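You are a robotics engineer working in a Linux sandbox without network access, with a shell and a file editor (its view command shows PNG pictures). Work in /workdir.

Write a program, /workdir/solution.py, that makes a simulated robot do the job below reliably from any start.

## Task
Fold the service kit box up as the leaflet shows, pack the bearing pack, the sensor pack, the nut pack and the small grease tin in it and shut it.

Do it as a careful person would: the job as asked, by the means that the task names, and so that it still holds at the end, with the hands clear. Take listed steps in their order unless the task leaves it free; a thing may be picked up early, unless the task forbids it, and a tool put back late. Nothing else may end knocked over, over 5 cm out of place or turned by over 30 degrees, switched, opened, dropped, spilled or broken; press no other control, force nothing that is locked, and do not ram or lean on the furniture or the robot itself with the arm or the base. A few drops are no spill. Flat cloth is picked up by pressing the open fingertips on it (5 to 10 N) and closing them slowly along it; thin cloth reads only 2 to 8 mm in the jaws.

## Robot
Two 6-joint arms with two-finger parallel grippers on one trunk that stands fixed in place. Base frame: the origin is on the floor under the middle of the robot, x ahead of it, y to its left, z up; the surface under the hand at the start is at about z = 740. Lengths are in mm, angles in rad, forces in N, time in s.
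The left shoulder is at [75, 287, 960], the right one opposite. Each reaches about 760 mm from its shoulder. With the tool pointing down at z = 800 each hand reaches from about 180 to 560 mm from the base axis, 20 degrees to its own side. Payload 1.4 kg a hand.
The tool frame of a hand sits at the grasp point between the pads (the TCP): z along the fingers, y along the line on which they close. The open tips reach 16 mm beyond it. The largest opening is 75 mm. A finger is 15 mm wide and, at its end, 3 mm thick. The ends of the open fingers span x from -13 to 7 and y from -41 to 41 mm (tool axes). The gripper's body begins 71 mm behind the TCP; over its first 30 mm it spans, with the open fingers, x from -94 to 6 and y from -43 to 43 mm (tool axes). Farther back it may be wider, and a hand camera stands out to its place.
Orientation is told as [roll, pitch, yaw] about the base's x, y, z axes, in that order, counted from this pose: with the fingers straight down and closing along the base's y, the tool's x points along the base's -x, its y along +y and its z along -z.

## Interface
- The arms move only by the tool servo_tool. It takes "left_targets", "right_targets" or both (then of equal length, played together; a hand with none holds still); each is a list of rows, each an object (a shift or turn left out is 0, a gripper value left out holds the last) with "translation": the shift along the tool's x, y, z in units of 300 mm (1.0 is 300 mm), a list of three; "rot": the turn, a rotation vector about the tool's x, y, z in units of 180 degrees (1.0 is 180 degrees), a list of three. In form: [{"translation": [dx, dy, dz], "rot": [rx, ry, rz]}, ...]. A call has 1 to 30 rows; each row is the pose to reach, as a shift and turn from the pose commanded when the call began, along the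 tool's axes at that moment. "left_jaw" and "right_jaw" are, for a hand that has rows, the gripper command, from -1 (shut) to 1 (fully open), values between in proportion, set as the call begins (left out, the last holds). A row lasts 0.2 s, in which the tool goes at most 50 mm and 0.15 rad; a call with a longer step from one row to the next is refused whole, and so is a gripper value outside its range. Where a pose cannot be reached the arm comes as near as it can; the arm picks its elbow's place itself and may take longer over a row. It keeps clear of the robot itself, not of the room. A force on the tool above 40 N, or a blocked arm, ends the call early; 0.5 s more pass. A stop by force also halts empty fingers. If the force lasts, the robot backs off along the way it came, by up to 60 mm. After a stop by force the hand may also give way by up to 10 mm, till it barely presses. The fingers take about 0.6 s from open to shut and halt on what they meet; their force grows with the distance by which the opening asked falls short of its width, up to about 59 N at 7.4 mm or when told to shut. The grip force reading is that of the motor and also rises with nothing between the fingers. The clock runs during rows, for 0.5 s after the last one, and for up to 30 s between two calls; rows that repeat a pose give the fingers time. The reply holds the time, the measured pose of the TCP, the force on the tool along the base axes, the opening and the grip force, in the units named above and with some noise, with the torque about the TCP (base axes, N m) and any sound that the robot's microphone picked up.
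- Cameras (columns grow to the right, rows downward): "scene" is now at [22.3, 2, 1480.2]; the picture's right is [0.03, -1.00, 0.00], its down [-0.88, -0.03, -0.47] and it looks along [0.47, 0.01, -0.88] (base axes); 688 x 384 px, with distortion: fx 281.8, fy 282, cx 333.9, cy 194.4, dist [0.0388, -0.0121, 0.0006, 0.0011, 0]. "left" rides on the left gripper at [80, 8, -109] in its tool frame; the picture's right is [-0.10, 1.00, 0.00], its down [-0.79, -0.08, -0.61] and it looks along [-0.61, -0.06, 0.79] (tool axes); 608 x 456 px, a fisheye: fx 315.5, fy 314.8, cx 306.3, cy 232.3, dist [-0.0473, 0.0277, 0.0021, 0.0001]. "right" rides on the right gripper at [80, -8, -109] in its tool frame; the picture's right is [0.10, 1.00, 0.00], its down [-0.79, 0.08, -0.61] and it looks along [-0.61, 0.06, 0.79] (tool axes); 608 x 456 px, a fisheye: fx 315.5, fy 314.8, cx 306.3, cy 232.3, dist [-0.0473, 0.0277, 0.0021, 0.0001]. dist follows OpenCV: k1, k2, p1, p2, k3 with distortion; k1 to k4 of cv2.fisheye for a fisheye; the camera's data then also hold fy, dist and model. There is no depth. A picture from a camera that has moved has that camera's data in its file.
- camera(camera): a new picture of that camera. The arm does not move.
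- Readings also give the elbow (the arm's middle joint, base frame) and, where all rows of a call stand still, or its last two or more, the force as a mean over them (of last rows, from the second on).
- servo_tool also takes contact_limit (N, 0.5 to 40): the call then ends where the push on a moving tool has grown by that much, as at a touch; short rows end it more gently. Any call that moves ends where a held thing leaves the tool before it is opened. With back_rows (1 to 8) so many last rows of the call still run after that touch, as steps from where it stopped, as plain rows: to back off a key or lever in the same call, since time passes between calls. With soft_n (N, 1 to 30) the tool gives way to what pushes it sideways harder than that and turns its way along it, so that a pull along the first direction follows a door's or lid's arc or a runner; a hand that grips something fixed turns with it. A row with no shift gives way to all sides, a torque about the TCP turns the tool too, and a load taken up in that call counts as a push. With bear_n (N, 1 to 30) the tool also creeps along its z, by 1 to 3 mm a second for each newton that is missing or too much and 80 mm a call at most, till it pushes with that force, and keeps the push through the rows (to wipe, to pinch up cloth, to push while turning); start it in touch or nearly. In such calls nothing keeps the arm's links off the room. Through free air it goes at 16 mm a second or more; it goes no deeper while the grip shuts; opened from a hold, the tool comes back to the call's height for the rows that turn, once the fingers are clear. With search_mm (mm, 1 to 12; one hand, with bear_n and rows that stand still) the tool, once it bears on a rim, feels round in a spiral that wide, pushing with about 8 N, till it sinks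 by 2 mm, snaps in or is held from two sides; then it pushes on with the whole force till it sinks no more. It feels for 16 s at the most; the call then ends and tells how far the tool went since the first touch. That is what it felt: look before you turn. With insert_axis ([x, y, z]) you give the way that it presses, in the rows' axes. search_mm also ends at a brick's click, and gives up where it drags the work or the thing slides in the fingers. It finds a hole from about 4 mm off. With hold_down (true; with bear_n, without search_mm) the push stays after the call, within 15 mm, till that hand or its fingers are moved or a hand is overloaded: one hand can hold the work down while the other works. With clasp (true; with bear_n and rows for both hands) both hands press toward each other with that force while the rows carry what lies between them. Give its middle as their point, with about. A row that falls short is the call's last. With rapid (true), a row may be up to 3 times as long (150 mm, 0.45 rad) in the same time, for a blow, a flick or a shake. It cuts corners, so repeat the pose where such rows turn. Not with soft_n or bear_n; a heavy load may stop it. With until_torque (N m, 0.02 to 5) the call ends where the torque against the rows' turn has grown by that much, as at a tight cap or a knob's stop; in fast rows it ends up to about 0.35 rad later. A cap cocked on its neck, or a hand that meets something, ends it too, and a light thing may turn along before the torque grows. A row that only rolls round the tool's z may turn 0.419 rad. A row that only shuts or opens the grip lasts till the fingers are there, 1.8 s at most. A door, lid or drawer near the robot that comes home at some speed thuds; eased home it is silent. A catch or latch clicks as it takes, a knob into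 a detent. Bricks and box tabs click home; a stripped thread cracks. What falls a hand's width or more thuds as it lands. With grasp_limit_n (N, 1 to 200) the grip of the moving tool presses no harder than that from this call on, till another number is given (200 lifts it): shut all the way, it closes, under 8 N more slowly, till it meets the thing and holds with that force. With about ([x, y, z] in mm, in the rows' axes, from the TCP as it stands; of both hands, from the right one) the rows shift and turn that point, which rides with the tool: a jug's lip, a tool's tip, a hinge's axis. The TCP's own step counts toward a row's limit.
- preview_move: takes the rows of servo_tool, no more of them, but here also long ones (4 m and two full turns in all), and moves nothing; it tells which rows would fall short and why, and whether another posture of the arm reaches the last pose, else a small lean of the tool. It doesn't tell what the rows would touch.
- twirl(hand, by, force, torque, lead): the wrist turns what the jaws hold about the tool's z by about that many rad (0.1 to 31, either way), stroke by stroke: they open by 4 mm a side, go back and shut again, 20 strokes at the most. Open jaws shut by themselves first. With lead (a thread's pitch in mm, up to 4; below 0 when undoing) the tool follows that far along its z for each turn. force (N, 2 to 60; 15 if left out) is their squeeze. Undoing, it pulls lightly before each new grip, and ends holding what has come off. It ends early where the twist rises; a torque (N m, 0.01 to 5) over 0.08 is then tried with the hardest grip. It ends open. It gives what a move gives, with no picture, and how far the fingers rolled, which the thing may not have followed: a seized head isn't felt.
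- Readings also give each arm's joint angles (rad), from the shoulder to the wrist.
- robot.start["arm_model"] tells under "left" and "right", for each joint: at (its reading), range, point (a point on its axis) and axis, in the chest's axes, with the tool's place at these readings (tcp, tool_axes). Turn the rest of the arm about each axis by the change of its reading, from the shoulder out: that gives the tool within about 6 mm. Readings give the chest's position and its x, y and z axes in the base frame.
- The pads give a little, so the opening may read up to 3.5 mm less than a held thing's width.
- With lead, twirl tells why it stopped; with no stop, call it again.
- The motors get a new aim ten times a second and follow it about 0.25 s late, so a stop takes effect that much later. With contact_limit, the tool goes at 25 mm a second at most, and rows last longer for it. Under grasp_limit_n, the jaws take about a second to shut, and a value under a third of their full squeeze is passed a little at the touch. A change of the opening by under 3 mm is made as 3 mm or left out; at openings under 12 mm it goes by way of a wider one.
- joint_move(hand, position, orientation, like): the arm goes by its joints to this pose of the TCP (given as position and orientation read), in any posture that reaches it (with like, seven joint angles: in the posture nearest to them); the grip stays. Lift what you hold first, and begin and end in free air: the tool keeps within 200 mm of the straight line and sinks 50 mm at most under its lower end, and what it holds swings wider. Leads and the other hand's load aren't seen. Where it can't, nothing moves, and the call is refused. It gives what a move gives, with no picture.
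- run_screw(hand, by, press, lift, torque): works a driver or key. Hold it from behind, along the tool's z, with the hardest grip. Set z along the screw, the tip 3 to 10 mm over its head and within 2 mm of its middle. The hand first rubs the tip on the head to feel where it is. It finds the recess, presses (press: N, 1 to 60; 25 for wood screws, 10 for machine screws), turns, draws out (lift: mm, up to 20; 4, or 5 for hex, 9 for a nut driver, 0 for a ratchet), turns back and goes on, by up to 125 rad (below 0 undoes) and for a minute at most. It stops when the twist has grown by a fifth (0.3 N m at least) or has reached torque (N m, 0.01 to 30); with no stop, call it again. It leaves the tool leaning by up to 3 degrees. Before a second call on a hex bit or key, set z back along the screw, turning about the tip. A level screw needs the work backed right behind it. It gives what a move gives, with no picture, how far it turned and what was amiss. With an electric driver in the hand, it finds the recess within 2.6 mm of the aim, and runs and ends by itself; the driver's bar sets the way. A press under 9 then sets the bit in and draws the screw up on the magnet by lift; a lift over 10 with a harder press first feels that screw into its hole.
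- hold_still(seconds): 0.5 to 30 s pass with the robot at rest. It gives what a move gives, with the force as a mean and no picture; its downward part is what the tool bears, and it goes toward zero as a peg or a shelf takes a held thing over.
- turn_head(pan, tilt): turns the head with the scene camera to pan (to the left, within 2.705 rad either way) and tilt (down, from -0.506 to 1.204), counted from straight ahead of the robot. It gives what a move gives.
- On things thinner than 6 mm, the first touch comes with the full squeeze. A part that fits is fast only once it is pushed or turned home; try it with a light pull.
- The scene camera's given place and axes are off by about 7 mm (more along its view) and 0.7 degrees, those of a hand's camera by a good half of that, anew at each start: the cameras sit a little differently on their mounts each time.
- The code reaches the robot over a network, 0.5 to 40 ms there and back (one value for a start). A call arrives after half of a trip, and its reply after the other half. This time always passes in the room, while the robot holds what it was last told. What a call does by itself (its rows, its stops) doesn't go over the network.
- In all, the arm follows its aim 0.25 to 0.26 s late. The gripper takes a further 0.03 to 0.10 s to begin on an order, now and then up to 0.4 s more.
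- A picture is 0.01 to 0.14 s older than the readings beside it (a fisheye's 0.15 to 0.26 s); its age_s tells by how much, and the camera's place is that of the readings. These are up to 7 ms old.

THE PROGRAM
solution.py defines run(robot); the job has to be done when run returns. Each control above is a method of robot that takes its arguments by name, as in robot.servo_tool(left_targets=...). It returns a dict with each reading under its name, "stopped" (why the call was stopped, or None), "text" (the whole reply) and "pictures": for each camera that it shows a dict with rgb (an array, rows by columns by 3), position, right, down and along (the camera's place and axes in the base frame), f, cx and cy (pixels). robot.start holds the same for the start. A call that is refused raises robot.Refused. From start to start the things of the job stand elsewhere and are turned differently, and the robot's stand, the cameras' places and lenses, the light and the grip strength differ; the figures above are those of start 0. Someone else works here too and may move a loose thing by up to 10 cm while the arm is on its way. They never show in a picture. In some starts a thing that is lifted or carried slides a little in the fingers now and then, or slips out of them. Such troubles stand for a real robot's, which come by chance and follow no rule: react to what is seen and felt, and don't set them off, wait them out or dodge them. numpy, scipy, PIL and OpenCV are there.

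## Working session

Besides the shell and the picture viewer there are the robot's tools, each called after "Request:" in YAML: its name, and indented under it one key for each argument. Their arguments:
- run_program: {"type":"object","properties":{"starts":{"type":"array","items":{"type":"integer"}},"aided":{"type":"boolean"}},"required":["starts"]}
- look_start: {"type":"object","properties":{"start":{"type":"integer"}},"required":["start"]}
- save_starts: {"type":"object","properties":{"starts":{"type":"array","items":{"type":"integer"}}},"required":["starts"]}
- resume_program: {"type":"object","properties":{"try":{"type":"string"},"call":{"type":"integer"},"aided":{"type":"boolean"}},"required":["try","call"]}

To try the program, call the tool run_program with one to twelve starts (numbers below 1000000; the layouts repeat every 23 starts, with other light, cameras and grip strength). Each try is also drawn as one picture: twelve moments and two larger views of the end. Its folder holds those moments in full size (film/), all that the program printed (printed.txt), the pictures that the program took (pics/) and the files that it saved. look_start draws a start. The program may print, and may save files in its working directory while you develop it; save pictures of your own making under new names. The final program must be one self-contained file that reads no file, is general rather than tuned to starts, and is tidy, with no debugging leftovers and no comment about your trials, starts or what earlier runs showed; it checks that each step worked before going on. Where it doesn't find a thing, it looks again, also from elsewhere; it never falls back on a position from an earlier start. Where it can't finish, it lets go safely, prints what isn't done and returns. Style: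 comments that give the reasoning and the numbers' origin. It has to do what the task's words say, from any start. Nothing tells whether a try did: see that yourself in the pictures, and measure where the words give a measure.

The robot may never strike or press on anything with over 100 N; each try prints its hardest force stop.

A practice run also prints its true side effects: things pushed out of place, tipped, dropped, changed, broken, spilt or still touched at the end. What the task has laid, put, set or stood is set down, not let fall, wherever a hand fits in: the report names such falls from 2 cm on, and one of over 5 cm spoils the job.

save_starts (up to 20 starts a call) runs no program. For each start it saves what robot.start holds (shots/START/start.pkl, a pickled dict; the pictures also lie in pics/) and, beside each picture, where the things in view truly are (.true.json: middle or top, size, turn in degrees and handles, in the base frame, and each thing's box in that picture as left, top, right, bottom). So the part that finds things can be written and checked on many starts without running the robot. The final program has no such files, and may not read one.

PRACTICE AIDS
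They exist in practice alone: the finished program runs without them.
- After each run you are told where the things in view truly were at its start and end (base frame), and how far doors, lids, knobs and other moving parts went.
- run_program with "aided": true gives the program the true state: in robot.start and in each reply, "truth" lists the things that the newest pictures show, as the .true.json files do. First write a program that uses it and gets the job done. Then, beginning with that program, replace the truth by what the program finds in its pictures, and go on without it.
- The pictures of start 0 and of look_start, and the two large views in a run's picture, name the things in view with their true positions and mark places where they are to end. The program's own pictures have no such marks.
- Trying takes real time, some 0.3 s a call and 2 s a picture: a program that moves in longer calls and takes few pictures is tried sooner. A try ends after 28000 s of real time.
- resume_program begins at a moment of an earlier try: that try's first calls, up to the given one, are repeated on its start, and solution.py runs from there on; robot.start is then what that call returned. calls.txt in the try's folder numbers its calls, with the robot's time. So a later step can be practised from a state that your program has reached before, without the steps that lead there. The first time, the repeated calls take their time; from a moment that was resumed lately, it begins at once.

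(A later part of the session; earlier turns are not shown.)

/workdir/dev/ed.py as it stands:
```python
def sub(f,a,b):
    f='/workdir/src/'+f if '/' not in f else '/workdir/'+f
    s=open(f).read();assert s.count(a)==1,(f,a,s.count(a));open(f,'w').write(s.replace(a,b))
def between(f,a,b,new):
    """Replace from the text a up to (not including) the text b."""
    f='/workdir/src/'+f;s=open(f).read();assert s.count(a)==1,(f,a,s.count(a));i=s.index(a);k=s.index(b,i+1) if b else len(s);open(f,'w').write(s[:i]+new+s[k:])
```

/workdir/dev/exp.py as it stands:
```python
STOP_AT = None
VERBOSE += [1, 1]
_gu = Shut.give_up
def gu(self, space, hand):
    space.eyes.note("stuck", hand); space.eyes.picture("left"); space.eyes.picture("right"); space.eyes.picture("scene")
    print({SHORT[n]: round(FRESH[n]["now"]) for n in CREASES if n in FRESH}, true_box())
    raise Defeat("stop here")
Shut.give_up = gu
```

View /workdir/pics/m.png

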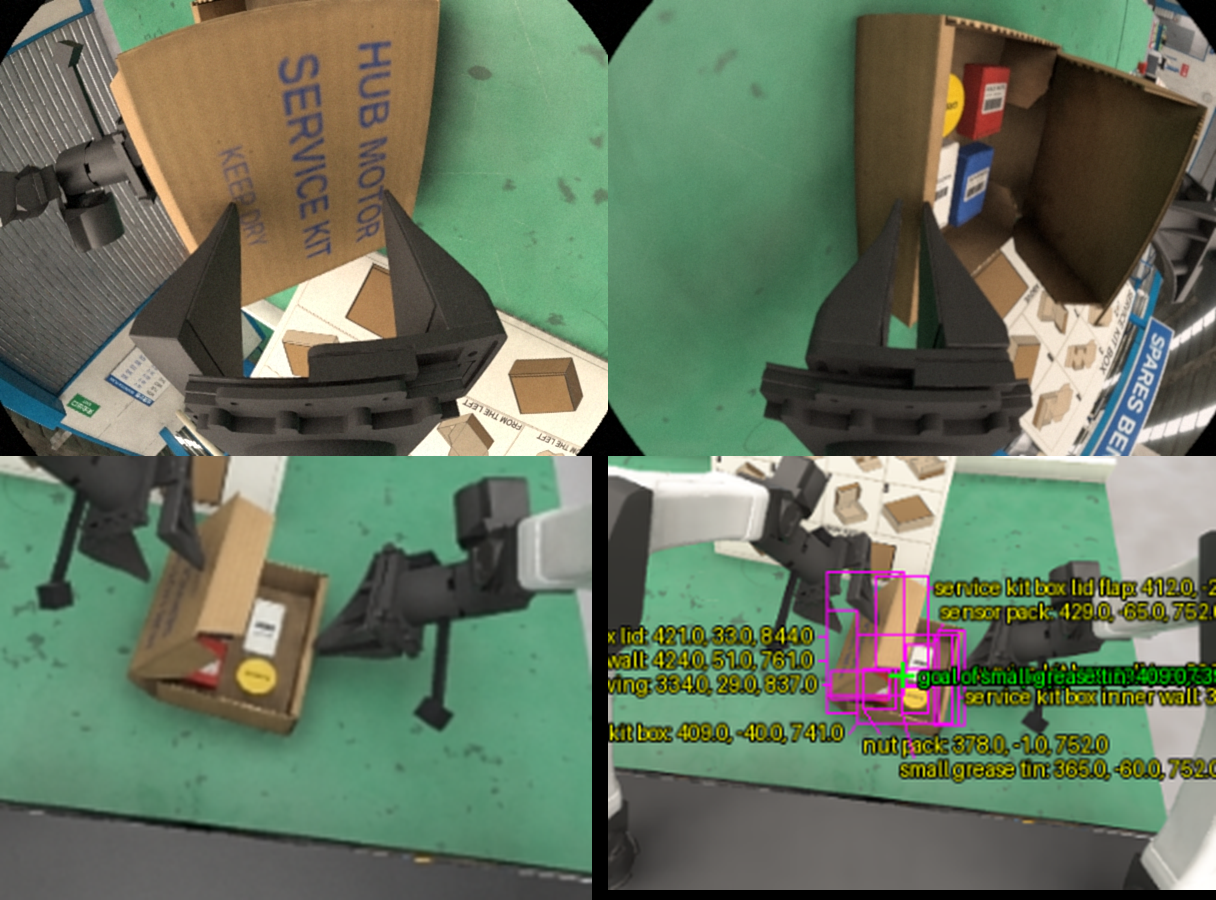

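```bash
cd /workdir && for f in $(grep -l "== shut" runs/*/log.txt); do n=$(awk '/== shut/{p=1} p' $f | grep -c "^step\|^steer"); [ $n -gt 0 ] && echo $f $n; done; grep -c "shut of the lid:" runs/1[01]*/log.txt | grep -v ":0"; sed -n '/^class Lift/,/^class Drag/p' src/f_fold.py; grep -h "== bend" runs/1[01][2478]_*/log.txt | cut -c1-70 | awk '{print $8}' | sort | uniq -c
```

```text
runs/072_start20/log.txt 25
runs/081_start16/log.txt 21
runs/082_start16/log.txt 23
runs/119_start116/log.txt 17
runs/100_start46/log.txt:1
runs/100_start48/log.txt:25
runs/100_start49/log.txt:1
runs/100_start51/log.txt:25
runs/100_start52/log.txt:1
runs/100_start56/log.txt:1
runs/100_start57/log.txt:6
runs/100_start59/log.txt:1
runs/101_start48/log.txt:1
runs/103_start50/log.txt:1
runs/103_start60/log.txt:1
runs/103_start61/log.txt:1
runs/103_start62/log.txt:1
runs/103_start63/log.txt:5
runs/103_start64/log.txt:1
runs/103_start65/log.txt:1
runs/103_start66/log.txt:1
runs/103_start67/log.txt:1
runs/103_start68/log.txt:1
runs/103_start76/log.txt:1
runs/108_start69/log.txt:1
runs/108_start70/log.txt:1
runs/108_start71/log.txt:1
runs/108_start72/log.txt:1
runs/108_start74/log.txt:1
runs/108_start75/log.txt:1
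runs/108_start77/log.txt:1
runs/108_start78/log.txt:1
runs/108_start79/log.txt:1
runs/108_start80/log.txt:1
runs/108_start81/log.txt:1
runs/108_start82/log.txt:1
runs/111_start75/log.txt:1
runs/112_start73/log.txt:1
runs/112_start83/log.txt:1
runs/112_start84/log.txt:1
runs/112_start86/log.txt:1
runs/112_start87/log.txt:1
runs/112_start88/log.txt:1
runs/112_start89/log.txt:1
runs/112_start90/log.txt:1
runs/112_start91/log.txt:1
runs/112_start92/log.txt:1
runs/112_start99/log.txt:1
runs/113_start85/log.txt:1
runs/114_start101/log.txt:1
runs/114_start102/log.txt:1
runs/114_start104/log.txt:1
runs/114_start106/log.txt:1
runs/114_start107/log.txt:1
runs/114_start109/log.txt:5
runs/114_start110/log.txt:1
runs/117_start112/log.txt:1
runs/117_start113/log.txt:1
runs/117_start114/log.txt:1
runs/117_start115/log.txt:1
runs/117_start116/log.txt:9
runs/117_start117/log.txt:1
runs/117_start118/log.txt:1
runs/117_start119/log.txt:1
runs/117_start120/log.txt:1
runs/117_start121/log.txt:1
runs/117_start122/log.txt:1
runs/117_start123/log.txt:1
runs/118_start116/log.txt:5
runs/119_start116/log.txt:2
class Lift(Work):
    """Fingers that hold a wing by its faces raise the back wall with the lid. Pushed from below, the lid's hinge might fold instead."""
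    # The pull tips the tray unless it is held down well away from its front.
    spots = [("floor", cost, (x, y)) for cost, y in ((0, 25), (4, -10)) for x in (0, -45)]

    def options(self, eyes, box):
        return [(70 - top + (slip - 15) / 4 + inward / 3, (top, slip, inward)) for top, slip, inward in product((70, 60, 50), (15, 35), (0, 18))]

    def plan(self, box, top, slip, inward):
        start, wing = box.angles["back"], "wing+"          # the far wing leaves the other hand more room

        def step(angle, opening, pull=0, **manner):
            share = (angle - start) / (top - start)
            shape = box.but({"back": angle, wing: box.angles[wing] + share * inward})
            # The card may swivel between the pads; 51 degrees is as far as the camera lets the fingers lean over the lid.
            R = across(0, 1, slip * (1 - share) - 51)
            key = key_at(shape.crease(wing, -12, shape.angles[wing]), (30, 0, 0), R, (-3, 0, TIP - 10))
            # Drawn away from its hinge as well, the lid stays in line with the wall.
            return Step(key.pushing(turn(shape.crease("lid"), (pull / 3, 0, pull))), opening, shape, [wing], **manner)

        steps = [step(start, 30, exact=True), step(start, 3, grip=30)] + [step(angle, 3, 4, grip=30, spin=15) for angle in stages(start, top, 15)[1:]]
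        steps[-1].exact, steps[-1].hold = True, 12
        steps += [step(angle, 3, grip=30, spin=15) for angle in stages(top, SET * top, 15)[1:]] + [step(SET * top, 26)]
        return [drawn_out(steps[0], 50)] + steps + [drawn_out(steps[-1], 55)]

    def outcome(self, box):
        return {"back": (28, 15), "lid": (box.angles["lid"], 12)}


class Bend(Work):
    """Fingers that hold the flap by its faces and turn it; the lid leans back as far as the wrist needs."""

    def options(self, eyes, box):
        return [((118 - top) * 2 + (50 - low) / 4 + abs(lean) / 3 + abs(along - 30) / 10, (top, low, along * sign, sign, lean))
                for top in (118, 110) for low in (45, 30, 15, 2) for along in (30, 0, 50) for sign in (1, -1) for lean in (0, -15, 15, -30)]

    def plan(self, box, top, low, along, sign, lean):
        back, start = box.angles["back"], box.angles["flap"]

        def step(share, angle, opening, **manner):
            shape = box.but({"back": back + share * min(low - back, 0), "flap": angle})
            key = key_at(shape.crease("flap", along, angle), (14, 0, 0), across(0, sign, lean))
            return Step(key, opening, shape, ["flap", "lid"], **manner)

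        steps = [step(0, start, 30)] + [step(share, start + share * (top - start), 3, grip=45) for share in np.linspace(0, 1, 6)]
        steps[-1].hold = 12
        steps += [step(0.6, SET * top, 3, grip=45), step(0.6, SET * top, 26)]
        return [drawn_out(steps[0], 50)] + steps + [drawn_out(steps[-1], 50)]

    def outcome(self, box):
        return {"back": (box.angles["back"] - 7, 6), "flap": (67, 15)}


def way_to(box, goal, share=1.0):
    """The box on its way to a place. It turns with its long lid on the robot's side, away from the leaflet."""
    start, end = (np.array([*T[:2, 3], (np.arctan2(T[1, 0], T[0, 0]) + np.pi / 2) % (2 * np.pi) - np.pi / 2]) for T in (box.base, goal))
    count = int(share * np.linalg.norm((end - start) * (1, 1, 200)) / 40) + 2
    return [box.but(base=on_table(*place)) for place in np.linspace(start, start + share * (end - start), count)]


class Drag(Work):
      1 [110,
     42 [118,
```

```bash
cd /workdir && for r in 072_start20 082_start16; do echo == $r; awk '/== shut/{p=1} p' runs/$r/log.txt | grep "| l" | cut -c1-170| head -n 24; done; echo; awk '/== shut/{p=1} p' runs/114_start109/log.txt | grep -v "^--" | cut -c1-150 | head -n 20;  for f in runs/1[01][2478]_*/log.txt; do echo $f $(grep -h "== bend" $f | sed 's/.*\[1/[1/; s/call.*//') $(awk '/== bend/{p=1} /== carry|== drag/{p=0} p' $f | grep -o " b=[0-9?()]*" | tail -n 1) $(grep -c "== shut" $f) $(grep "== shut" $f | head -n 1 | cut -c21-40); done | grep "\[" | cut -c6-
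```

```text
== 072_start20
== 082_start16

== shut of the lid: left 24 [1, 12] 0 call 778
shut of the lid: the left hand is held up
  #117 r 1671s 76/77 d[ 1.3 -0.3 -0.3] b=17? l=101? fl=61?
  #118 l 1671s 0/0 d[0. 0. 0.] b=27 l=100 fl=68
== shut of the lid: left 26 [1, 12] 0 call 819
  #119 r 1674s 38/40 d[-0.5 -0.9 -0.5] w+=100?
  #120 l 1682s 4/54 LOST d[0. 0. 0.] w+=100?
  #121 s 1682s 64/64 l=100? w+=100?
shut of the lid: the box is not folded as it was
  #122 r 1689s 77/109 d[ 0.6  0.7 -0.2] l=61 w+=93
  #123 l 1689s 3/98 LOST d[0. 0. 0.]
== shut of the lid: left 27 [1, 12] 0 call 834
in 1743s call 878  | r [  0.7 -60.6  85.5] want [  0.  -58.1  86.1] F [-0.3 -4.5  1.2] w 0.0 43.6
in 1747s call 882  | r [  2.4 -60.6  86.4] want [  0.  -58.1  86.1] F [ 0.  -7.4  1.7] w 0.0 43.9
in 1754s call 889  | r [ -0.8 -58.2  89.2] want [  0.  -57.9  89.1] F [-0.9 -0.2 -0.6] w 0.0 43.5
  #129 r 1760s 71/74 d[-2.3  5.4  0.1] fl=91?
  #130 r 1762s 73/87 d[-0.2 -0.1  0.5] fl=91?
  #131 r 1776s 79/89 d[ 1.1 -2.4  0.2] l=93?
  #132 l 1776s 126/127 d[ 0.7 -0.5  1.2] l=95
108_start69/log.txt [118, 2, 50, 1, 15] (-50, 35) b=12(12) 1 left 22 [1, 12] 0 ca
108_start70/log.txt [118, 15, 30, 1, 0] (-50, -35) b=19 1 left 38 [1, 0] 0 cal
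108_start71/log.txt [118, 15, 50, 1, 0] (50, 35) b=20 1 left 38 [1, 0] 0 cal
108_start72/log.txt [118, 15, 30, 1, 0] (0, 35) b=19 1 left 35 [1, -12] 0 c
108_start74/log.txt [118, 15, 30, 1, 0] (50, 35) b=18 1 left 38 [1, 0] 0 cal
108_start75/log.txt [118, 15, 30, 1, 0] (0, 35) b=18(18) 1 left 38 [1, 0] 0 cal
108_start77/log.txt [118, 2, 0, 1, 0] (-50, 35) b=12 1 left 22 [1, 12] 0 ca
108_start78/log.txt [118, 15, 30, 1, 0] (0, 35) b=21(21) 1 left 38 [1, 0] 0 cal
108_start79/log.txt [118, 15, 30, 1, 0] (50, 35) b=17 1 left 35 [1, -12] 0 c
108_start80/log.txt [118, 2, 50, 1, 15] (-50, 35) b=12(12) 1 left 40 [1, 0] 0 cal
108_start81/log.txt [118, 15, 30, 1, 0] (0, 35) b=19(19) 1 left 38 [1, 0] 0 cal
108_start82/log.txt [118, 15, 30, 1, 0] (50, 35) b=17 1 left 35 [1, -12] 0 c
112_start73/log.txt [118, 45, 30, 1, -15] (50, 35) b=26 1 left 34 [1, -12] 0 c
112_start83/log.txt [118, 2, 50, 1, 15] (50, -35) b=13 1 left 21 [1, 12] 0 ca
112_start84/log.txt [118, 15, 30, 1, -15] (50, -35) b=23 1 left 34 [1, -12] 0 c
112_start85/log.txt [118, 15, 30, 1, -15] (0, 35) b=20 0
112_start86/log.txt [118, 15, 0, 1, 0] (0, 35) b=21(21) 1 left 28 [1, 12] 0 ca
112_start87/log.txt [118, 2, 50, 1, 15] (50, -35) b=12 1 left 27 [1, 12] 0 ca
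112_start88/log.txt [118, 45, 30, 1, -15] (0, -35) b=26 1 left 35 [1, -12] 0 c
112_start89/log.txt [118, 45, 30, 1, 0] (50, 35) b=19 1 left 38 [1, 0] 0 cal
112_start90/log.txt [118, 45, 0, 1, -15] (50, 35) b=31 1 left 35 [1, -12] 0 c
112_start91/log.txt [110, 45, 0, 1, 0] (-50, 35) b=21 1 left 38 [1, 0] 0 cal
112_start92/log.txt [118, 2, 50, 1, 15] (-50, 35) b=11(11) 1 left 27 [1, 12] 0 ca
112_start99/log.txt [118, 45, 50, 1, 0] (50, 35) b=22 1 left 38 [1, 0] 0 cal
114_start101/log.txt [118, 15, 30, 1, 0] (0, 35) b=20 1 left 38 [1, 0] 0 cal
114_start102/log.txt [118, 15, 0, 1, 0] (0, 35) b=19 1 left 35 [1, -12] 0 c
114_start104/log.txt [118, 15, 30, 1, 0] (0, 35) b=19 1 left 38 [1, 0] 0 cal
114_start106/log.txt [118, 45, 30, 1, -15] (50, 35) b=20 1 left 35 [1, -12] 0 c
114_start107/log.txt [118, 15, 30, 1, -15] (50, -35) b=23 1 left 33 [1, -12] 0 c
114_start109/log.txt [118, 2, 50, 1, 15] (50, -35) b=11 3 left 24 [1, 12] 0 ca
114_start110/log.txt [118, 2, 50, 1, 15] (-50, 35) b=11 1 left 40 [1, 0] 0 cal
117_start112/log.txt [118, 15, 30, 1, 0] (0, 35) b=18 1 left 38 [1, 0] 0 cal
117_start113/log.txt [118, 45, 0, 1, -15] (50, 35) b=32 1 left 35 [1, -12] 0 c
117_start114/log.txt [118, 45, 0, 1, 0] (0, -35) b=20 1 left 38 [1, 0] 0 cal
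117_start115/log.txt [118, 15, 30, 1, 0] (0, -35) b=19 1 left 38 [1, 0] 0 cal
117_start116/log.txt [118, 2, 50, 1, 15] (-50, 35) b=11(12) 5 left 40 [1, 0] 0 cal
117_start117/log.txt [118, 45, 50, 1, 0] (50, 35) b=20 1 left 38 [1, 0] 0 cal
117_start118/log.txt [118, 15, 50, 1, 0] (0, 35) b=20 1 left 38 [1, 0] 0 cal
117_start119/log.txt [118, 15, 30, 1, 0] (0, 35) b=20(19) 1 left 38 [1, 0] 0 cal
117_start120/log.txt [118, 15, 30, 1, 0] (0, 35) b=19(19) 1 left 38 [1, 0] 0 cal
117_start121/log.txt [118, 15, 30, 1, 0] (0, 35) b=20(20) 1 left 38 [1, 0] 0 cal
117_start122/log.txt [118, 15, 50, 1, 0] (50, 35) b=18(21) 1 left 38 [1, 0] 0 cal
117_start123/log.txt [118, 2, 50, 1, 15] (-50, 35) b=12(12) 1 left 38 [1, 0] 0 cal
118_start116/log.txt 3 left 35 [1, -12] 0 c
```

```bash
cd /workdir && for r in 072_start20 082_start16; do echo == $r; awk '/== shut/{p=1} p' runs/$r/log.txt | grep "^step\|^steer" | cut -c1-190| sed -n 5,19p; done
```

```text
== 072_start20
steer 1.2+0.0 lag -6.7 give 4.7 743 l l=8 fl=69 w+=89 w-=91 [-10.1 222.4 119.1] [ -6.9 225.4 112.9] [ 0.  -1.6  0.2] [0.7 1.6 0.3] 69.5
steer 1.2-1.0 lag 1.0 give 4.5 744 l l=11 fl=69 w+=89 w-=91 [ -9.6 194.4 143.6] [ -6.9 193.  143.5] [ 0.  -0.7 -0.6] [-1.8  1.1 -0.4] 69.5
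steer 1.2-0.8 lag -4.1 give 4.0 745 l l=15 fl=69 w+=89 w-=91 [ -8.5 151.8 166.1] [ -5.4 153.5 159.8] [ 0.  -0.6 -0.3] [0.6 3.  1.7] 69.5
steer 1.4-1.2 lag -2.2 give 3.4 746 l l=16 fl=68 w+=89 w-=91 [ -5.7 108.7 161.1] [ -2.4 110.4 158.4] [-0.  -0.2 -0.1] [-0.9  1.6  1.1] 69.5
steer 1.5-1.4 lag 0.3 give 2.7 747 l b=82 l=17 fl=68 w+=89 w-=91 [ -3.9  74.6 149.7] [  0.   74.3 150.2] [-0.  -0.1 -0. ] [-0.6  1.2  0.1] 69.5
steer 2.2-1.3 lag -0.2 give 2.1 748 l b=90 l=17 fl=68 w+=89 w-=91 [ -3.2  55.6 147. ] [  0.  55. 150.] [-0.  -0.8 -0.2] [-0.3  2.1 -0.2] 69.5
step 10 749 l b=90 l=29 w+=89 w-=91 [ -6.2  50.9 104.9] [ -0.   50.5 100.6] [0. 0. 0.] [-0.8  2.1  3.6] 69.5
step 11 753 l b=90 l=45 fl=68 w-=91 [-2.4 40.9 90.6] [-0.  38.9 92.2] [0. 0. 0.] [-2.3  1.3  2.9] 69.7
step 12 757 l b=90 l=59 fl=68 w+=89 [ 3.7 32.2 81.6] [-0.  30.1 83.1] [0. 0. 0.] [-1.2  1.4  2.2] 69.5
step 0 766 r b=90 l=60 fl=68 w+=89 w-=91 [ -14.6 -113.3  140.9] [ -12.9 -112.5  141.1] [0. 0. 0.] [1.7 0.2 0.3] 0.0
step 1 767 r b=90 l=60 fl=68 w+=89 w-=91 [ -5.1 -82.7 114.7] [ -2.6 -83.8 115.2] [0. 0. 0.] [-0.1  0.   0.7] 0.0
step 2 768 r b=90 l=60 fl=68 w+=89 w-=91 [ -3.7 -75.8 106.2] [  0.  -76.6 108.7] [0. 0. 0.] [-0.7  0.4  0.5] 0.0
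step 3 772 r b=90 l=60 fl=78 w+=89 [  1.6 -68.3 105. ] [ -0.  -65.7 101. ] [0. 0. 0.] [ 0.2 -1.5  1.2] 0.0
step 4 776 r b=90 l=61 fl=100 w+=89 [ -0.3 -59.4  96.6] [  0.  -57.5  96. ] [0. 0. 0.] [-0.3 -2.1  0.6] 0.0
step 0 801 l b=87 l=86 fl=93 w-=91 [-0.8 16.  62.8] [ 0.6 15.2 61.2] [0. 0. 0.] [1.  0.5 0.2] 69.5
== 082_start16
step 4 791 l b=81 l=56 fl=70 w+=85 w-=85 [ 0.6 83.3 59.4] [-0.  84.9 60.7] [-0.  -2.  -0.8] [-0.3  1.6  0.6] 28.4
step 5 792 l b=90 l=57 fl=70 w+=87 w-=87 [ 0.5 74.  59.3] [-0.  74.6 60.8] [ 0.  -2.9 -1.5] [1.3 2.9 1.9] 28.4
step 6 793 l b=90 l=67 fl=70 w+=87 w-=87 [ 0.2 66.1 60.6] [-0.  64.5 59.2] [ 0.  -3.7 -2.4] [0.2 4.2 3.6] 28.4
step 7 794 l b=90 l=67 fl=70 w+=87 w-=87 [ 0.1 79.  40.5] [-0.  80.2 37.2] [-0. -5.  0.] [-1.2  5.6  1.3] 28.6
step 8 795 l b=90 l=60 fl=70 w+=87 w-=87 [ 0.8 79.2 35.1] [-0.  80.2 37.2] [-0. -5.  0.] [ 0.2  4.7 -2.3] 49.9
step 9 796 l b=86 l=60 fl=70 w+=87 w-=87 [-0.4 81.9 35. ] [ 0.  80.2 37.2] [ 0. -3.  0.] [ 0.2  1.9 -1.3] 70.2
step 10 797 l b=86 l=67 fl=70 w+=87 w-=87 [-1.9 32.3 83.3] [-0.  30.1 83.1] [0. 0. 0.] [ 1.1 -1.   0.2] 70.0
step 0 806 r b=87 l=66 fl=70 w-=87 [ -13.3 -111.6  129.1] [ -12.9 -112.3  131.9] [0. 0. 0.] [0.3 0.3 0.1] 0.0
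step 1 807 r b=87 l=66 fl=70 w-=87 [ -4.4 -81.9 101.9] [ -2.6 -83.6 106. ] [0. 0. 0.] [0.5 0.2 0.5] 0.0
step 2 808 r b=87 l=66 fl=70 w-=87 [ -1.5 -75.   95.8] [ -0.  -76.4  99.5] [0. 0. 0.] [ 0.6 -0.4 -0.4] 0.0
step 3 811 r b=87 l=68 fl=81 w-=87 [ -0.1 -69.4  89.8] [  0.  -68.5  92.2] [0. 0. 0.] [ 0.5 -0.7  0.9] 0.0
step 4 815 r b=85 l=70 fl=93 w-=87 [  0.9 -61.8  86.7] [  0.  -60.   87.6] [0. 0. 0.] [-0.5 -2.2  0.9] 0.0
step 0 834 l b=87 l=88 fl=90 w-=88 [ 0.9 16.7 62.5] [ 0.1 16.7 61.2] [0. 0. 0.] [-0.7  2.3  0.8] 70.0
step 0 838 r b=87 l=88 fl=90 w-=88 [ -1.1 -84.2  61.1] [  0.  -87.8  63.4] [0. 0. 0.] [ 0.5 -0.2  0. ] 0.0
step 1 839 r b=87 l=88 fl=90 w-=88 [ -12.4 -124.7   91. ] [ -12.9 -127.8   90.4] [0. 0. 0.] [-0.2  0.7 -0.1] 0.0
```

```bash
cd /workdir/dev && cat > _e.py <<'E'
from ed import *
sub('f_fold.py','''        return [((118 - top) * 2 + (50 - low) / 4 + abs(lean) / 3 + abs(along - 30) / 10, (top, low, along * sign, sign, lean))
                for top in (118, 110) for low in (45, 30, 15, 2) for along in (30, 0, 50) for sign in (1, -1) for lean in (0, -15, 15, -30)]''',
'''        # A lid that is laid right back stays so low that the fingers which shut it later meet the flap, and fold the hinge too early.
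        return [(cost + (118 - top) * 2 + abs(lean) / 3 + abs(along - 30) / 10, (top, low, along * sign, sign, lean))
                for top in (118, 110) for cost, low in ((1, 45), (5, 30), (9, 15), (35, 2))
                for along in (30, 0, 50) for sign in (1, -1) for lean in (0, -15, 15, -30)]''')
E
python3 _e.py; echo "STOP_AT = None" > exp.py; cd ..; cat src/a_geom.py; sed -n 70,120p src/b_box.py
```

```text
import re
import time
from collections import Counter, defaultdict
from contextlib import contextmanager, suppress
from functools import partial
from itertools import product

import cv2
import numpy as np
from scipy.spatial.transform import Rotation

HANDS = ("left", "right")
OTHER = {"left": "right", "right": "left"}
TABLE = 740.0                      # height of the table top, from the task
UP = np.array([0.0, 0.0, 1.0])


class Trouble(Exception):
    """A step did not work; it may be tried again."""


class Defeat(Exception):
    """The job cannot be finished."""


# ---------------------------------------------------------------- frames
# Poses are 4 x 4 matrices; lengths are in mm, and angles in the job's steps are in degrees.

def unit(v):
    v = np.asarray(v, float)
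    return v / np.linalg.norm(v)


def rotation(vector):
    return cv2.Rodrigues(np.asarray(vector, float))[0]


def rotvec(R):
    return Rotation.from_matrix(R).as_rotvec()


def rx(a):
    c, s = np.cos(a), np.sin(a)
    return np.array([[1, 0, 0], [0, c, -s], [0, s, c]])


def ry(a):
    c, s = np.cos(a), np.sin(a)
    return np.array([[c, 0, s], [0, 1, 0], [-s, 0, c]])


def rz(a):
    c, s = np.cos(a), np.sin(a)
    return np.array([[c, -s, 0], [s, c, 0], [0, 0, 1]])


def sin(degrees):
    return np.sin(np.radians(degrees))


def cos(degrees):
    return np.cos(np.radians(degrees))


def frame(p=(0, 0, 0), R=None):
    T = np.eye(4)
    T[:3, 3] = p
    if R is not None:
        T[:3, :3] = R
    return T


def inverse(T):
    return frame(-T[:3, :3].T @ T[:3, 3], T[:3, :3].T)


def apply(T, points):
    return np.asarray(points, float) @ T[:3, :3].T + T[:3, 3]


def turn(T, vectors):
    return np.asarray(vectors, float) @ T[:3, :3].T


def separation(A, B):
    """Distance (mm) and angle (rad) between two poses."""
    trace = np.sum(A[:3, :3] * B[:3, :3])
    return np.linalg.norm(A[:3, 3] - B[:3, 3]), np.arccos(np.clip((trace - 1) / 2, -1, 1))


def blend(A, B, s, about=(0, 0, 0)):
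    """The pose at the fraction s from A to B; the point `about` of the tool goes straight."""
    R = A[:3, :3] @ rotation(s * rotvec(A[:3, :3].T @ B[:3, :3]))
    return frame((1 - s) * apply(A, about) + s * apply(B, about) - R @ about, R)


def axes(z, x):
    """The rotation whose z is given and whose x is as near to the given one as can be."""
    z = unit(z)
    x = unit(np.asarray(x, float) - z * np.dot(x, z))
    return np.stack([x, np.cross(z, x), z], 1)


def raised(T, height):
    return frame((0, 0, height)) @ T


def on_table(x, y, yaw):
    return frame((x, y, TABLE), rz(yaw))


# ---------------------------------------------------------------- the arms
# Link lengths and joint ranges are those of robot.start["arm_model"], without its locked third joint.

DOWN = np.diag([-1.0, 1.0, -1.0])
SIGN = {"left": -1.0, "right": 1.0}
Q_LOW = np.array([-2.583, -1.536, 0.5, -1.536, 0.035, -2.059])       # the elbow is kept from stretching
Q_HIGH = np.array([3.019, 2.059, 3.054, 1.536, 3.107, 2.059])
TOOL = np.array([[0.0, 0, 1], [0, 1, 0], [-1, 0, 0]])
TIP = 16.0                         # the fingertips reach this far beyond the TCP


def shoulder(hand):
    return np.array([60, -300 * SIGN[hand], 960.0])


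def links(hand, q):
    s = SIGN[hand]
    T1 = frame(shoulder(hand), rz(s * q[0]))
    T2 = T1 @ frame((20, 0, 0), ry(q[1]))
    T3 = T2 @ frame((0, 0, 264), ry(q[2] - np.pi / 2))
    T4 = T3 @ frame((245, 0, 60), ry(q[3]))
    T5 = T4 @ frame((73.9, 0, 0), rz(-s * (q[4] - np.pi / 2)))
    T6 = T5 @ frame((0, 0, 0), rx(s * q[5]))
    return T1, T2, T3, T4, T5, T6, T6 @ frame((166.4, 0, -44), TOOL)


def forward(hand, q):
    return links(hand, q)[-1]


def joint_room(q):
    return min((q - Q_LOW).min(), (Q_HIGH - q).min())


def solve(hand, T):
    """Joint angles for a tool pose, and the room left to the nearest limit (below 0: out of reach)."""
    s = SIGN[hand]
    R = T[:3, :3]
    w = T[:3, 3] - 166.4 * R[:, 2] - 44 * R[:, 0] - shoulder(hand)
    pan = np.arctan2(w[1], w[0])
    M = rz(-pan) @ R @ TOOL.T
    swing = np.arcsin(np.clip(M[1, 0], -1, 1))
    pitch = np.arctan2(-M[2, 0], M[0, 0])
    roll = np.arctan2(-M[1, 2], M[1, 1])
    r, z = np.hypot(w[0], w[1]) - 20 - 73.9 * np.cos(pitch), w[2] + 73.9 * np.sin(pitch)
    forearm, span = np.hypot(245, 60), np.hypot(r, z)
    bend = np.arccos(np.clip((span ** 2 - 264 ** 2 - forearm ** 2) / (2 * 264 * forearm), -1, 1))
    lift = np.arctan2(r, z) - np.arctan2(forearm * np.sin(bend), 264 + forearm * np.cos(bend))
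    elbow = bend + np.arctan2(60, 245)
    wrist = (pitch - lift - elbow + 1.5 * np.pi) % (2 * np.pi) - np.pi
    q = np.array([s * pan, lift, elbow, wrist, np.pi / 2 - s * swing, s * roll])
    return q, joint_room(q) - max(span - 264 - forearm, 0) / 100


def joint_axes(hand, L):
    s = SIGN[hand]
    return np.array([s * L[0][:3, 2], L[1][:3, 1], L[2][:3, 1], L[3][:3, 1], -s * L[4][:3, 2], s * L[5][:3, 0]])


def joint_torques(hand, q, force, point):
    """Torques (N m) with which the joints exert this force at a point of the tool."""
    L = links(hand, q)
    arms = apply(L[6], point) - np.array([T[:3, 3] for T in L[:6]])
    return np.cross(joint_axes(hand, L), arms) @ force / 1000


def gravity_torques(hand, q):
    """Rough torques of the arm's own weight; only their pattern matters, their scale is fitted."""
    L = links(hand, q)
    A = joint_axes(hand, L)
    torques, moment, total = np.zeros(6), np.zeros(3), 0.0
    for j, centre, mass in ((5, (70, 0, 0), 0.9), (4, (0, 0, 0), 0.0), (3, (40, 0, 0), 0.5),
                            (2, (120, 0, 50), 1.0), (1, (0, 0, 130), 1.2)):
        moment = moment + mass * apply(L[j], centre)
        total += mass
        lever = moment - total * L[j][:3, 3]
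        torques[j] = 9.81e-3 * (A[j, 1] * lever[0] - A[j, 0] * lever[1])
    return torques


def nudge(x):
    """A small motion: mm, and turns as mm at a lever of 200 mm."""
    return frame(x[:3], rotation(np.asarray(x[3:6]) / 200))


def bending(hand, q, errors):
    """What the joints truly add to the motors' angles: offsets, and sag under the arm's weight."""
    return (errors[:6] + gravity_torques(hand, q) * errors[6:12]) / 100


def misplacement(hand, errors):
    S = frame(shoulder(hand))
    return S @ nudge(errors[12:18]) @ inverse(S)


def true_pose(hand, q, errors):
    """Where the tool is when the motors read q."""
    return misplacement(hand, errors) @ forward(hand, q + bending(hand, q, errors)) @ nudge(errors[18:24])


def motor_angles(hand, pose, errors):
    """Motor angles that truly bring the tool to this pose, and the room to their limits."""
    bent, room = solve(hand, inverse(misplacement(hand, errors)) @ pose @ inverse(nudge(errors[18:24])))
    if room < -0.1:
        return bent, room
    q = bent - bending(hand, bent - bending(hand, bent, errors), errors)
    return q, min(room + 0.1, joint_room(q))


def read_pose(reply, hand):
    return frame(reply[hand + "_position"], Rotation.from_euler("xyz", reply[hand + "_orientation"]).as_matrix() @ DOWN)


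# ---------------------------------------------------------------- the arms' bulk, as balls (x, y, z, radius)

def string(a, b, radius, count):
    return [(*p, radius) for p in np.linspace(a, b, count)]


def finger_balls():
    """One finger with its pad at y = 0: a wedge, measured in the hand cameras' pictures."""
    balls = []
    for z, thick, back in ((14.5, 3, -6), (7, 4, -12), (0, 5.3, -18), (-8, 7, -23), (-16, 9, -29), (-28, 14.5, -37),
                           (-42, 20, -47), (-56, 25, -66)):
        r = thick / 2
        balls += string((6 - r, r, z), (back + r, r, z), r, 3 if z > 5 else 4)
    return np.array(balls)


FINGER = finger_balls()
WRIST = np.array(string((0, -12, 0), (0, 12, 0), 33, 2) + string((20, 0, 30), (74, 0, 58), 31, 3))
FOREARM = np.array(string((0, 0, 0), (50, 0, 55), 42, 3) + string((80, 0, 60), (235, 0, 60), 33, 7))
UPPER_ARM = np.array(string((0, 0, 40), (0, 0, 240), 42, 6))
_hand_balls = {}


def hand_balls(hand, opening):
    """Fingers first, then the gripper's body, its motor and the camera on its stalk."""
    key = hand, round(opening)
    if key not in _hand_balls:
        finger = FINGER + (0, key[1] / 2, 0, 0)
        half, y = max(50, key[1] / 2 + 28) - 12, -8 * SIGN[hand]
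        rest = [b for x in (-82, -57, -31, -5) for b in string((x, -half, -76), (x, half, -76), 12.5, 6)]
        rest += string((-44, 0, -105), (-44, 0, -180), 30, 4)
        rest += string((-10, y, -112), (65, y, -114), 10, 5) + [(88, y, -119, 24)]
        _hand_balls[key] = np.vstack([finger, finger * (1, -1, 1, 1), rest])
    return _hand_balls[key]


def place_balls(T, balls):
    return np.column_stack([apply(T, balls[:, :3]), balls[:, 3]])


def arm_balls(hand, q, opening, tool=None):
    L = links(hand, q)
    return np.vstack([place_balls(L[6] if tool is None else tool, hand_balls(hand, opening)),
                      place_balls(L[3], WRIST), place_balls(L[2], FOREARM), place_balls(L[1], UPPER_ARM)])


def ball_gap(A, B):
    a, b = A[:, :3], B[:, :3]
    squares = (a * a).sum(1)[:, None] + (b * b).sum(1) - 2 * a @ b.T
    return (np.sqrt(np.maximum(squares, 0)) - A[:, 3, None] - B[:, 3]).min()


def trunk_gap(balls):
    """Gap to the plate that the arms stand on: it ends at x = 168, between z = 873 and 893."""
    balls = balls[:-len(UPPER_ARM)]
    d = np.column_stack([balls[:, 0] - 168, abs(balls[:, 2] - 883) - 10])
    return (np.linalg.norm(np.maximum(d, 0), axis=1) + np.minimum(d.max(1), 0) - balls[:, 3]).min()

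def panel_frames(base, angles):
    """For each panel, the motion that takes its points in the flat blank to their place."""
    frames = {"floor": base}
    for name in CREASES:
        panel = PANELS[name]
        fold = frame(R=ry(-np.radians(angles[name])))
        frames[name] = frames[panel.parent] @ panel.crease @ fold @ inverse(panel.crease)
    return frames


class Shape:
    """The box in one pose and state of folding."""

    def __init__(self, base, angles):
        self.base, self.angles = base, dict(angles)
        self.frames = panel_frames(base, angles)
        self.backward = np.array([inverse(self.frames[name]) for name in PANELS])

    def but(self, angles=(), base=None):
        return Shape(self.base if base is None else base, {**self.angles, **dict(angles)})

    def crease(self, name, along=0.0, fold=0.0):
        panel = PANELS[name]
        return self.frames[panel.parent] @ panel.crease @ frame((0, along, 0), ry(-np.radians(fold)))

    def corners(self, name):
        outline = PANELS[name].outline
        return apply(self.frames[name], np.column_stack([outline, np.full(len(outline), CARD / 2)]))

    def lies_flat(self, name):
        return self.frames[name][2, 2] > cos(7) and self.corners(name)[:, 2].max() < TABLE + 20

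    def gaps(self, balls):
        """From each panel (rows, in the order of PANELS) to each ball (columns)."""
        p = balls[:, :3] @ self.backward[:, :3, :3].transpose(0, 2, 1) + self.backward[:, None, :3, 3]
        beside = np.maximum((p[..., :2] @ NORMALS - OFFSETS).max(2), 0)
        return np.hypot(beside, p[..., 2] - CARD / 2) - balls[:, 3] - CARD / 2

    def hits(self, origin, rays, names=PANELS):
        """How far each ray (columns) goes till it meets each of these panels (rows); infinite where it misses."""
        chosen = among(names)
        back, planes = self.backward[chosen], PLANES[chosen]
        room = -(back @ np.append(origin, 1))[:, None] @ planes
        rate = rays.astype(np.float32) @ (back[:, :3, :3].transpose(0, 2, 1) @ planes[:, :3]).astype(np.float32)
        way = room.astype(np.float32) / (rate + 1e-12)
        enter, leave = np.where(rate < 0, way, 0).max(2), np.where(rate < 0, np.inf, way).min(2)
        return np.where(enter < leave, enter, np.inf)
```

```bash
cd /workdir; cat src/e1_picture.py; sed -n '/^class Twist/,/^class Lift/p' src/f_fold.py | sed -n '24,$p';  sed -n '/^class Drag/,/^class Shut/p' src/f_fold.py
```

```text
# ---------------------------------------------------------------- pictures
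# Colours are told apart by their hue: log(red / green) and log(blue / green), which shade leaves alone.
# Each picture is first balanced so that the table has the colour below; the hues were measured that way.

TABLE_COLOUR = np.array([90.0, 150.0, 117.0])
HUES = {"table": (-0.51, -0.25), "card": (0.15, -0.32), "bearing pack": (-0.43, 0.48), "sensor pack": (0.01, -0.02),
        "nut pack": (0.85, -0.11), "small grease tin": (0.15, -1.0)}


def sample(image, uv):
    """The image's values at these pixel positions; 0 outside it."""
    flat = np.clip(uv, -9, 9999).astype(np.float32).reshape(-1, uv.shape[-2], 2)
    return cv2.remap(image.astype(np.float32, copy=False), flat, None, cv2.INTER_LINEAR).reshape(uv.shape[:-1] + image.shape[2:])


def hue_of(rgb):
    return np.log(rgb[..., ::2] / rgb[..., 1:2])


def table_colour(rgb, earlier):
    """The table's colour in a picture, given those in the camera's earlier ones. The floor is of a deeper green."""
    usual, pixels = np.median(earlier or [TABLE_COLOUR], 0), rgb[::3, ::3].reshape(-1, 3)
    colour = usual
    for within in (0.13 if len(earlier) > 2 else 0.2, 0.13):
        green = (np.linalg.norm(hue_of(pixels) - hue_of(colour), axis=1) < within) & (pixels[:, 1] > 70)
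        if green.sum() < 400:
            return usual
        colour = np.median(pixels[green], 0)
    return colour


class Picture:
    def __init__(self, camera, data, table_colours):
        self.camera, self.data = camera, data
        self.reported = frame(data["position"], axes(data["along"], data["right"]))
        self.pose = self.reported                  # where the camera is believed to have been
        self.matrix = np.array([[data["f"], 0, data["cx"]], [0, data["fy"], data["cy"]], [0, 0, 1]])
        self.fisheye, self.dist = data["model"] == "fisheye", np.array(data["dist"], float)
        rgb = cv2.GaussianBlur(data["rgb"].astype(np.float32), (0, 0), 0.8) + 1
        table_colours.append(table_colour(rgb, table_colours))
        self.rgb = rgb * (TABLE_COLOUR / table_colours[-1]).astype(np.float32)
        self.hue, self.light = hue_of(self.rgb), self.rgb.max(2)
        # Closing the mask fills the dark flutes in the cut edges.
        self.card = cv2.morphologyEx((self.has_hue("card", 0.18) & (self.light > 50)).astype(np.uint8), cv2.MORPH_CLOSE, np.ones((3, 3))) > 0
        # Edges, from 0 to 1: steps in red of 7 to 20 percent within a few pixels. The card's own grain stays below that.
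        step = cv2.morphologyEx(np.log(self.rgb[..., 0]), cv2.MORPH_GRADIENT, np.ones((3, 3)))
        self.edges = cv2.GaussianBlur(cv2.dilate(np.clip((step - 0.07) / 0.12, 0, 1), np.ones((3, 3))), (0, 0), 1)
        # The grippers are nearly black; what lies behind them is unknown.
        dark = (self.light < 80) & ~self.card & ~(self.has_hue("table", 0.17) & (self.light > 50))
        dark = cv2.morphologyEx(dark.astype(np.uint8), cv2.MORPH_OPEN, np.ones((5, 5)))
        self.seen = 1 - cv2.dilate(dark, np.ones((7, 7)))
        # The yellow lines on the floor are warmer than card: its outline does not show against them.
        self.yellow = cv2.dilate(((self.hue[..., 0] > 0) & (self.hue[..., 1] < -0.6) & (self.light > 120)).astype(np.uint8), np.ones((7, 7)))

    def has_hue(self, name, within):
        return ((self.hue - np.float32(HUES[name])) ** 2).sum(2) < within ** 2

    def project(self, points, pose=None):
        x, y, z = np.moveaxis(apply(inverse(self.pose if pose is None else pose), points), -1, 0)
        k = self.dist
        if self.fisheye:
            r = np.hypot(x, y) + 1e-9
            angle = np.arctan2(r, z)
            a2 = angle ** 2
            scale = angle * (1 + a2 * (k[0] + a2 * (k[1] + a2 * (k[2] + a2 * k[3])))) / r
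            u, v = x * scale, y * scale
        else:
            x, y = x / np.maximum(z, 1), y / np.maximum(z, 1)
            r2 = np.minimum(x * x + y * y, 3)
            scale = 1 + r2 * (k[0] + r2 * (k[1] + r2 * k[4]))
            u, v = x * scale + 2 * k[2] * x * y + k[3] * (r2 + 2 * x * x), y * scale + k[2] * (r2 + 2 * y * y) + 2 * k[3] * x * y
        return np.stack([u, v], -1) * self.matrix.diagonal()[:2] + self.matrix[:2, 2]

    def rays(self, uv):
        undistort = cv2.fisheye.undistortPoints if self.fisheye else cv2.undistortPoints
        xy = undistort(uv.astype(float)[:, None], self.matrix, self.dist)[:, 0]
        rays = np.column_stack([xy, np.ones(len(xy))])
        return turn(self.pose, rays / np.linalg.norm(rays, axis=1)[:, None])

    def hide(self, balls):
        """Mark what the arms may cover as unknown. Balls close to the camera are its own dark gripper."""
        local = apply(inverse(self.pose), balls[:, :3])
        distances = np.linalg.norm(local, axis=1)
        for (u, v), radius, distance, depth in zip(self.project(balls[:, :3]), balls[:, 3], distances, local[:, 2]):
            if depth > 0.3 * distance and radius > 20 and distance > 3 * radius:
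                size = self.data["f"] * (radius + 14) / (distance if self.fisheye else depth ** 1.5 / distance ** 0.5)
                cv2.circle(self.seen, (int(u), int(v)), int(size), 0, -1)


def best_of(score, start, spans, counts, rounds=3):
    """Grid search that closes in: score takes rows of parameters. Gives the best row and its score."""
    best, spans = np.array(start, float), np.array(spans, float)
    for _ in range(rounds):
        grid = np.stack(np.meshgrid(*(np.linspace(-s, s, n) for s, n in zip(spans, counts))), -1).reshape(-1, len(spans)) + best
        scores = np.concatenate([score(grid[i:i + 2000]) for i in range(0, len(grid), 2000)])
        best, spans, counts = grid[scores.argmax()], 2 * spans / (np.array(counts) - 1), [7] * len(spans)
    return best, scores.max()


def camera_mount(picture, tool, opening):
    """Where a hand's camera sits in the tool's frame: as reported, but shifted so that the fingers' outline fits."""
    outline = np.array([(6, 15.3, -30), (6, 8.8, -15), (6, 5.3, 0), (6, 2.7, 16), (6, 0, 16), (-5.3, 0, 16), (-19.1, 0, 0), (-28.6, 0, -15)])
    outline = np.vstack([np.linspace(a, b, 8)[1:-1] for a, b in zip(outline, outline[1:])]) + (0, opening / 2, 0)
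    points, mount = np.vstack([outline, outline[::-1] * (1, -1, 1)]), inverse(tool) @ picture.reported
    along = np.gradient(picture.project(points, mount).reshape(-1, 6, 2), axis=1).reshape(-1, 2)
    outward = along[:, ::-1] * (-1, 1) / np.linalg.norm(along, axis=1)[:, None]
    light = np.minimum(picture.light, 130)

    def contrast(shifts, gap):
        uv = picture.project(points - shifts[:, None], mount)
        return (sample(light, uv + gap * outward) - sample(light, uv - gap * outward)).mean(1)

    shift = best_of(lambda shifts: contrast(shifts, 3), (0, 0, 0), (14, 10, 14), (19, 15, 19), 1)[0]
    return frame(best_of(lambda shifts: contrast(shifts, 1), shift, (3, 3, 3), (9, 9, 9))[0]) @ mount

    def outcome(self, box):
        return {self.name: (84, 25)}


class Roll(Work):
    """Open fingers astride the front wall: the leading one rolls the inner wall over, the other backs the front."""

    def options(self, eyes, box):
        return [(abs(along - 40) / 2, (along, sign)) for along in (40, 30, 50, 58) for sign in (1, -1)]

    def plan(self, box, along, sign):
        start, top, inner = (box.angles[name] for name in ("front", "top", "inner"))
        C, family = box.crease("front", sign * along), with_children("front")
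        touching, wide = family + ["front ear+", "front ear-"], 52

        def on_wall(front, top, over):
            """The spot on the inner wall that the leading fingertip keeps to."""
            return (polar(PANELS["front"].length, front) + polar(PANELS["top"].length, front + top) + polar(34, front + over) +
                    polar(CARD / 2, front + over - 90))

        def step(front, top, over, force, tilt=36, opening=wide):
            key = key_at(C, on_wall(front, top, over), across(90 - tilt, sign), (0, -sign * opening / 2, TIP), force)
            return Step(key, opening, box.but({"front": front, "top": top, "inner": over - top}), touching, speed=25)

        steps = []
        for angle in np.linspace(start, 90, 3):
            steps.append(step(angle, top, top + inner, polar(2.2 * (angle - start) / (90 - start + 1), angle + 90)))
            steps[-1].key = against(steps[-1].key, C[:3, 0], steps[-1].box, family, wide).pushing(steps[-1].key.force)
        steps = [Step(steps[0].key.shifted(turn(C, shift)), wide, box) for shift in ((30, 0, 40), (10, 0, 0))] + steps
        steps += [step(90, 12, over, polar(3.5, 180 + over)) for over in np.linspace(top + inner, 90, 4)[1:]]
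        backing = np.array([CARD / 2, 0, 22])
        for top, over, press, squeeze in ((12, 100, 12, 0), (15, 120, 16, 4), (25, 140, 14, 7), (45, 160, 12, 8), (60, 180, 12, 9)):
            line = on_wall(90, top, over) - backing
            tilt = np.clip(np.degrees(np.arctan2(line[2], -line[0])) - (over - 100) / 10, -5, 36)
            steps.append(step(90, top, over, (0, 0, -press), tilt, np.linalg.norm(line)))
            steps[-1].opening -= squeeze
        done = steps[-1].box.but({"top": 90, "inner": 90, "side+": 90, "side-": 90})

        def seat(lean, height, press, opening=10, grip=8):
            key = key_at(C, (-3.4, 0, height), across(90, sign, lean), (-6, 0, TIP))
            return Step(Key(key.pose, (0, 0, -press), (-85, 0, -71)), opening, done, touching + ["body", "side+", "side-"], speed=20, grip=grip)

        steps += [seat(0, 19, 0), seat(12, 9, 5), seat(24, 9, 10), seat(26, 9, 20), seat(20, 9, 0), seat(20, 9, 0, 26, None)]
        return steps + [seat(0, 75, 0, 26, None)]

    def act(self, space, hand, steps):
        arms, clicks = space.arms, space.arms.clicks
        space.perform(hand, steps[:8])
        for step in steps[8:13]:
            space.perform(hand, [step])
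            space.eyes.note("roll", hand)  # DEV
            if arms.lag(hand)[2] < -20:
                raise Trouble("the inner wall has jammed")
        if not 6 < arms.opening(hand) < 17:
            raise Trouble("the two walls are not between the fingers")
        if space.perform(hand, steps[13:-3]):
            for press in (25, 29, 33, 37, 41):
                if arms.clicks >= clicks + 2 or arms.opening(hand) < 5 or not arms.move(rest=4, **{hand: steps[-4].key.pushing((0, 0, -press))}):
                    break
                space.eyes.note(f"seat {press}", hand)  # DEV
        self.locked = arms.clicks > clicks
        return space.perform(hand, steps[-3:])

    def outcome(self, box):
        if not self.locked:
            return {"front": (55, 20), "top": (30, 10), "inner": (70, 25)}
        return LOCKED


class Seat(Work):
    """The tabs click while the inner wall still stands 1.5 mm high: shut fingertips on its top press it home."""
    spots = None

    def options(self, eyes, box):
        # The fingertips' end is twice as wide as it is thick, and is safest lying across the wall.
        return [(abs(along) / 5 + abs(lean) + 8 * abs(cos(roll)), (along, lean, roll))
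                for along in (0, -30, 30) for lean in (0, -12, 12) for roll in range(0, 360, 45)]

    def plan(self, box, along, lean, roll):
        key = key_at(box.base, (along, -71, 55.5), axes((sin(lean), 0, -cos(lean)), (cos(roll), sin(roll), 0)))
        touching, above = with_children("front") + ["front ear+", "front ear-"], Step(key.shifted(55 * UP), 0, box)
        presses = [Step(key.pushing(-press * UP), 0, box, touching, speed=25) for press in (10, 38, 0)]
        return [above, Step(key.shifted(6 * UP), 0, box, touching, exact=True)] + presses + [above]

    def act(self, space, hand, steps):
        arms = space.arms
        if not space.perform(hand, steps[:3]) or arms.lag(hand)[2] > 9:
            raise Trouble("the fingertips are not on the wall")
        # The creases give at some 25 N; the robot stops at 40.
        for press in range(28, 52, 3):
            if not arms.move(rest=5, **{hand: steps[2].key.pushing(-press * UP)}) or arms.reply[hand + "_contact_force"][2] > 32:
                self.seated = apply(arms.pose(hand), (0, 0, TIP))[2] > TABLE + 20
                space.eyes.note(f"seat {press}", hand)  # DEV
                break
        return space.perform(hand, steps[-2:])

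    def outcome(self, box):
        return {"top": (90, 0), "inner": (90, 0)} if self.seated else {}


class Lift(Work):
class Drag(Work):
    """Fingers that take a standing wall by its faces and slide the box to a place, or a part of the way."""
    spots = None

    def __init__(self, goal):
        super().__init__("box")
        self.goal = goal

    def options(self, eyes, box):
        return [(60 * (1 - share) + abs(lean) / 3 + abs(along) / 15, (name, along, sign, lean, share))
                for name in SIDES if box.angles[name] > 55 for along in (0, -40, 40) for sign in (1, -1)
                for lean in (0, -15, 15, -30, 30) for share in (1, 0.6, 0.3)]

    def plan(self, box, name, along, sign, lean, share):
        # Leant inward a little, a loose wall keeps the floor on the table.
        angle = box.angles[name]
        held = np.clip(90, angle, angle + 5)

        def step(shape, angle, opening, lift=0, **manner):
            key = key_at(shape.crease(name, along, angle), (PANELS[name].length - 22, 0, 0), across(0, sign, lean))
            return Step(key.shifted(lift * UP), opening, shape, [name], **manner)

        way = way_to(box, self.goal, share)
        steps = [step(box, angle, 34), step(box, angle, 3, grip=25)] + [step(shape, held, 3, 2, grip=25, spin=20) for shape in way]
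        steps += [step(way[-1], angle, 3, grip=25, spin=20, exact=True), step(way[-1], angle, 26)]
        return [drawn_out(steps[0], 50)] + steps + [drawn_out(steps[-1], 50)]

    def outcome(self, box):
        return {}


class Slide(Drag):
    """Shut fingertips that trail on the table push the flat blank, by its rim, one stroke toward a place."""
    STROKE = 35
    # Spots on the rim: panel, place in the flat blank, and the way into the card.
    RIM = [(name, (s * x, y, 0), (-s, 0, 0)) for end, s in (("+", 1), ("-", -1))
           for name, x, y in (("side" + end, 143, -40), ("side" + end, 143, 50), ("wing" + end, 130, 215), ("inner", 88, -160), ("flap", 76, 292))]
    RIM += [("inner", (0, -183, 0), (0, 1, 0)), ("flap", (-50, 313, 0), (0, -1, 0)), ("flap", (50, 313, 0), (0, -1, 0))]

    def pushed(self, box, spot, way):
        """The blank after a stroke: it slides and turns as if all its friction acted 140 mm from its middle."""
        lever = np.cross(UP, spot - MIDDLE) / 140
        shift = np.linalg.solve(np.eye(3) + np.outer(lever, lever), self.STROKE * way)
        return box.but(base=box.base @ frame(MIDDLE + shift, rz(lever @ shift / 140)) @ frame(-MIDDLE))

    def options(self, eyes, box):
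        options = []
        for name, spot, way in self.RIM:
            spot, way = np.array(spot, float), np.array(way, float)
            shapes = box, self.pushed(box, spot, way)
            # Up to 0.35 rad, its turn matters little.
            before, after = (shift + 200 * max(angle - 0.35, 0) for shift, angle in (separation(shape.base, self.goal) for shape in shapes))
            if (after < before - 6 and box.lies_flat(name) and eyes.spares_leaflet(shapes)
                    and on_map(eyes.from_edge, apply(box.base, [spot - 16 * way, spot + self.STROKE * way])).min() > 12):
                options += [(self.STROKE + after - before + cost, (spot, way, R)) for cost, R in leanings(np.eye(4), -way, 15)
                            if R[:, 2] @ way < 0.01 and R[2, 2] < -0.8 and flank_slope(R, -way) > -28]
        return options

    def plan(self, box, spot, way, R):
        later, touching = self.pushed(box, spot, way), ["table"] + [name for name in PANELS if box.lies_flat(name)]

        def step(far, height, force=(0, 0, 0), **manner):
            return Step(key_at(box.base, spot + far * way + height * UP, R, force=force), 0, later if far > 0 else box, touching, **manner)

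        # The fingertips' flank is 4 mm from their middle. Their rubber drags with as much as presses on it.
        steps = [step(-16, 50), step(-16, 12, exact=True), step(-16, 0, -4 * UP, speed=15)]
        steps += [step(far, 0, 1.8 * way - 3 * UP, speed=15, steer=(turn(box.base, way), np.zeros(3))) for far in stages(-14, self.STROKE - 4, 10)]
        return steps + [step(self.STROKE - 14, 0), step(self.STROKE - 14, 50)]

    def act(self, space, hand, steps):
        if not space.perform(hand, steps[:3]):
            return False
        # The touch tells the table's height, so that the fingertips can go on lightly.
        rise = -space.arms.lag(hand)[2]
        for step in steps[3:]:
            step.key = step.key.shifted(rise * UP).pushing(step.key.force)
        return space.perform(hand, steps[3:])


class Shut(Work):
```

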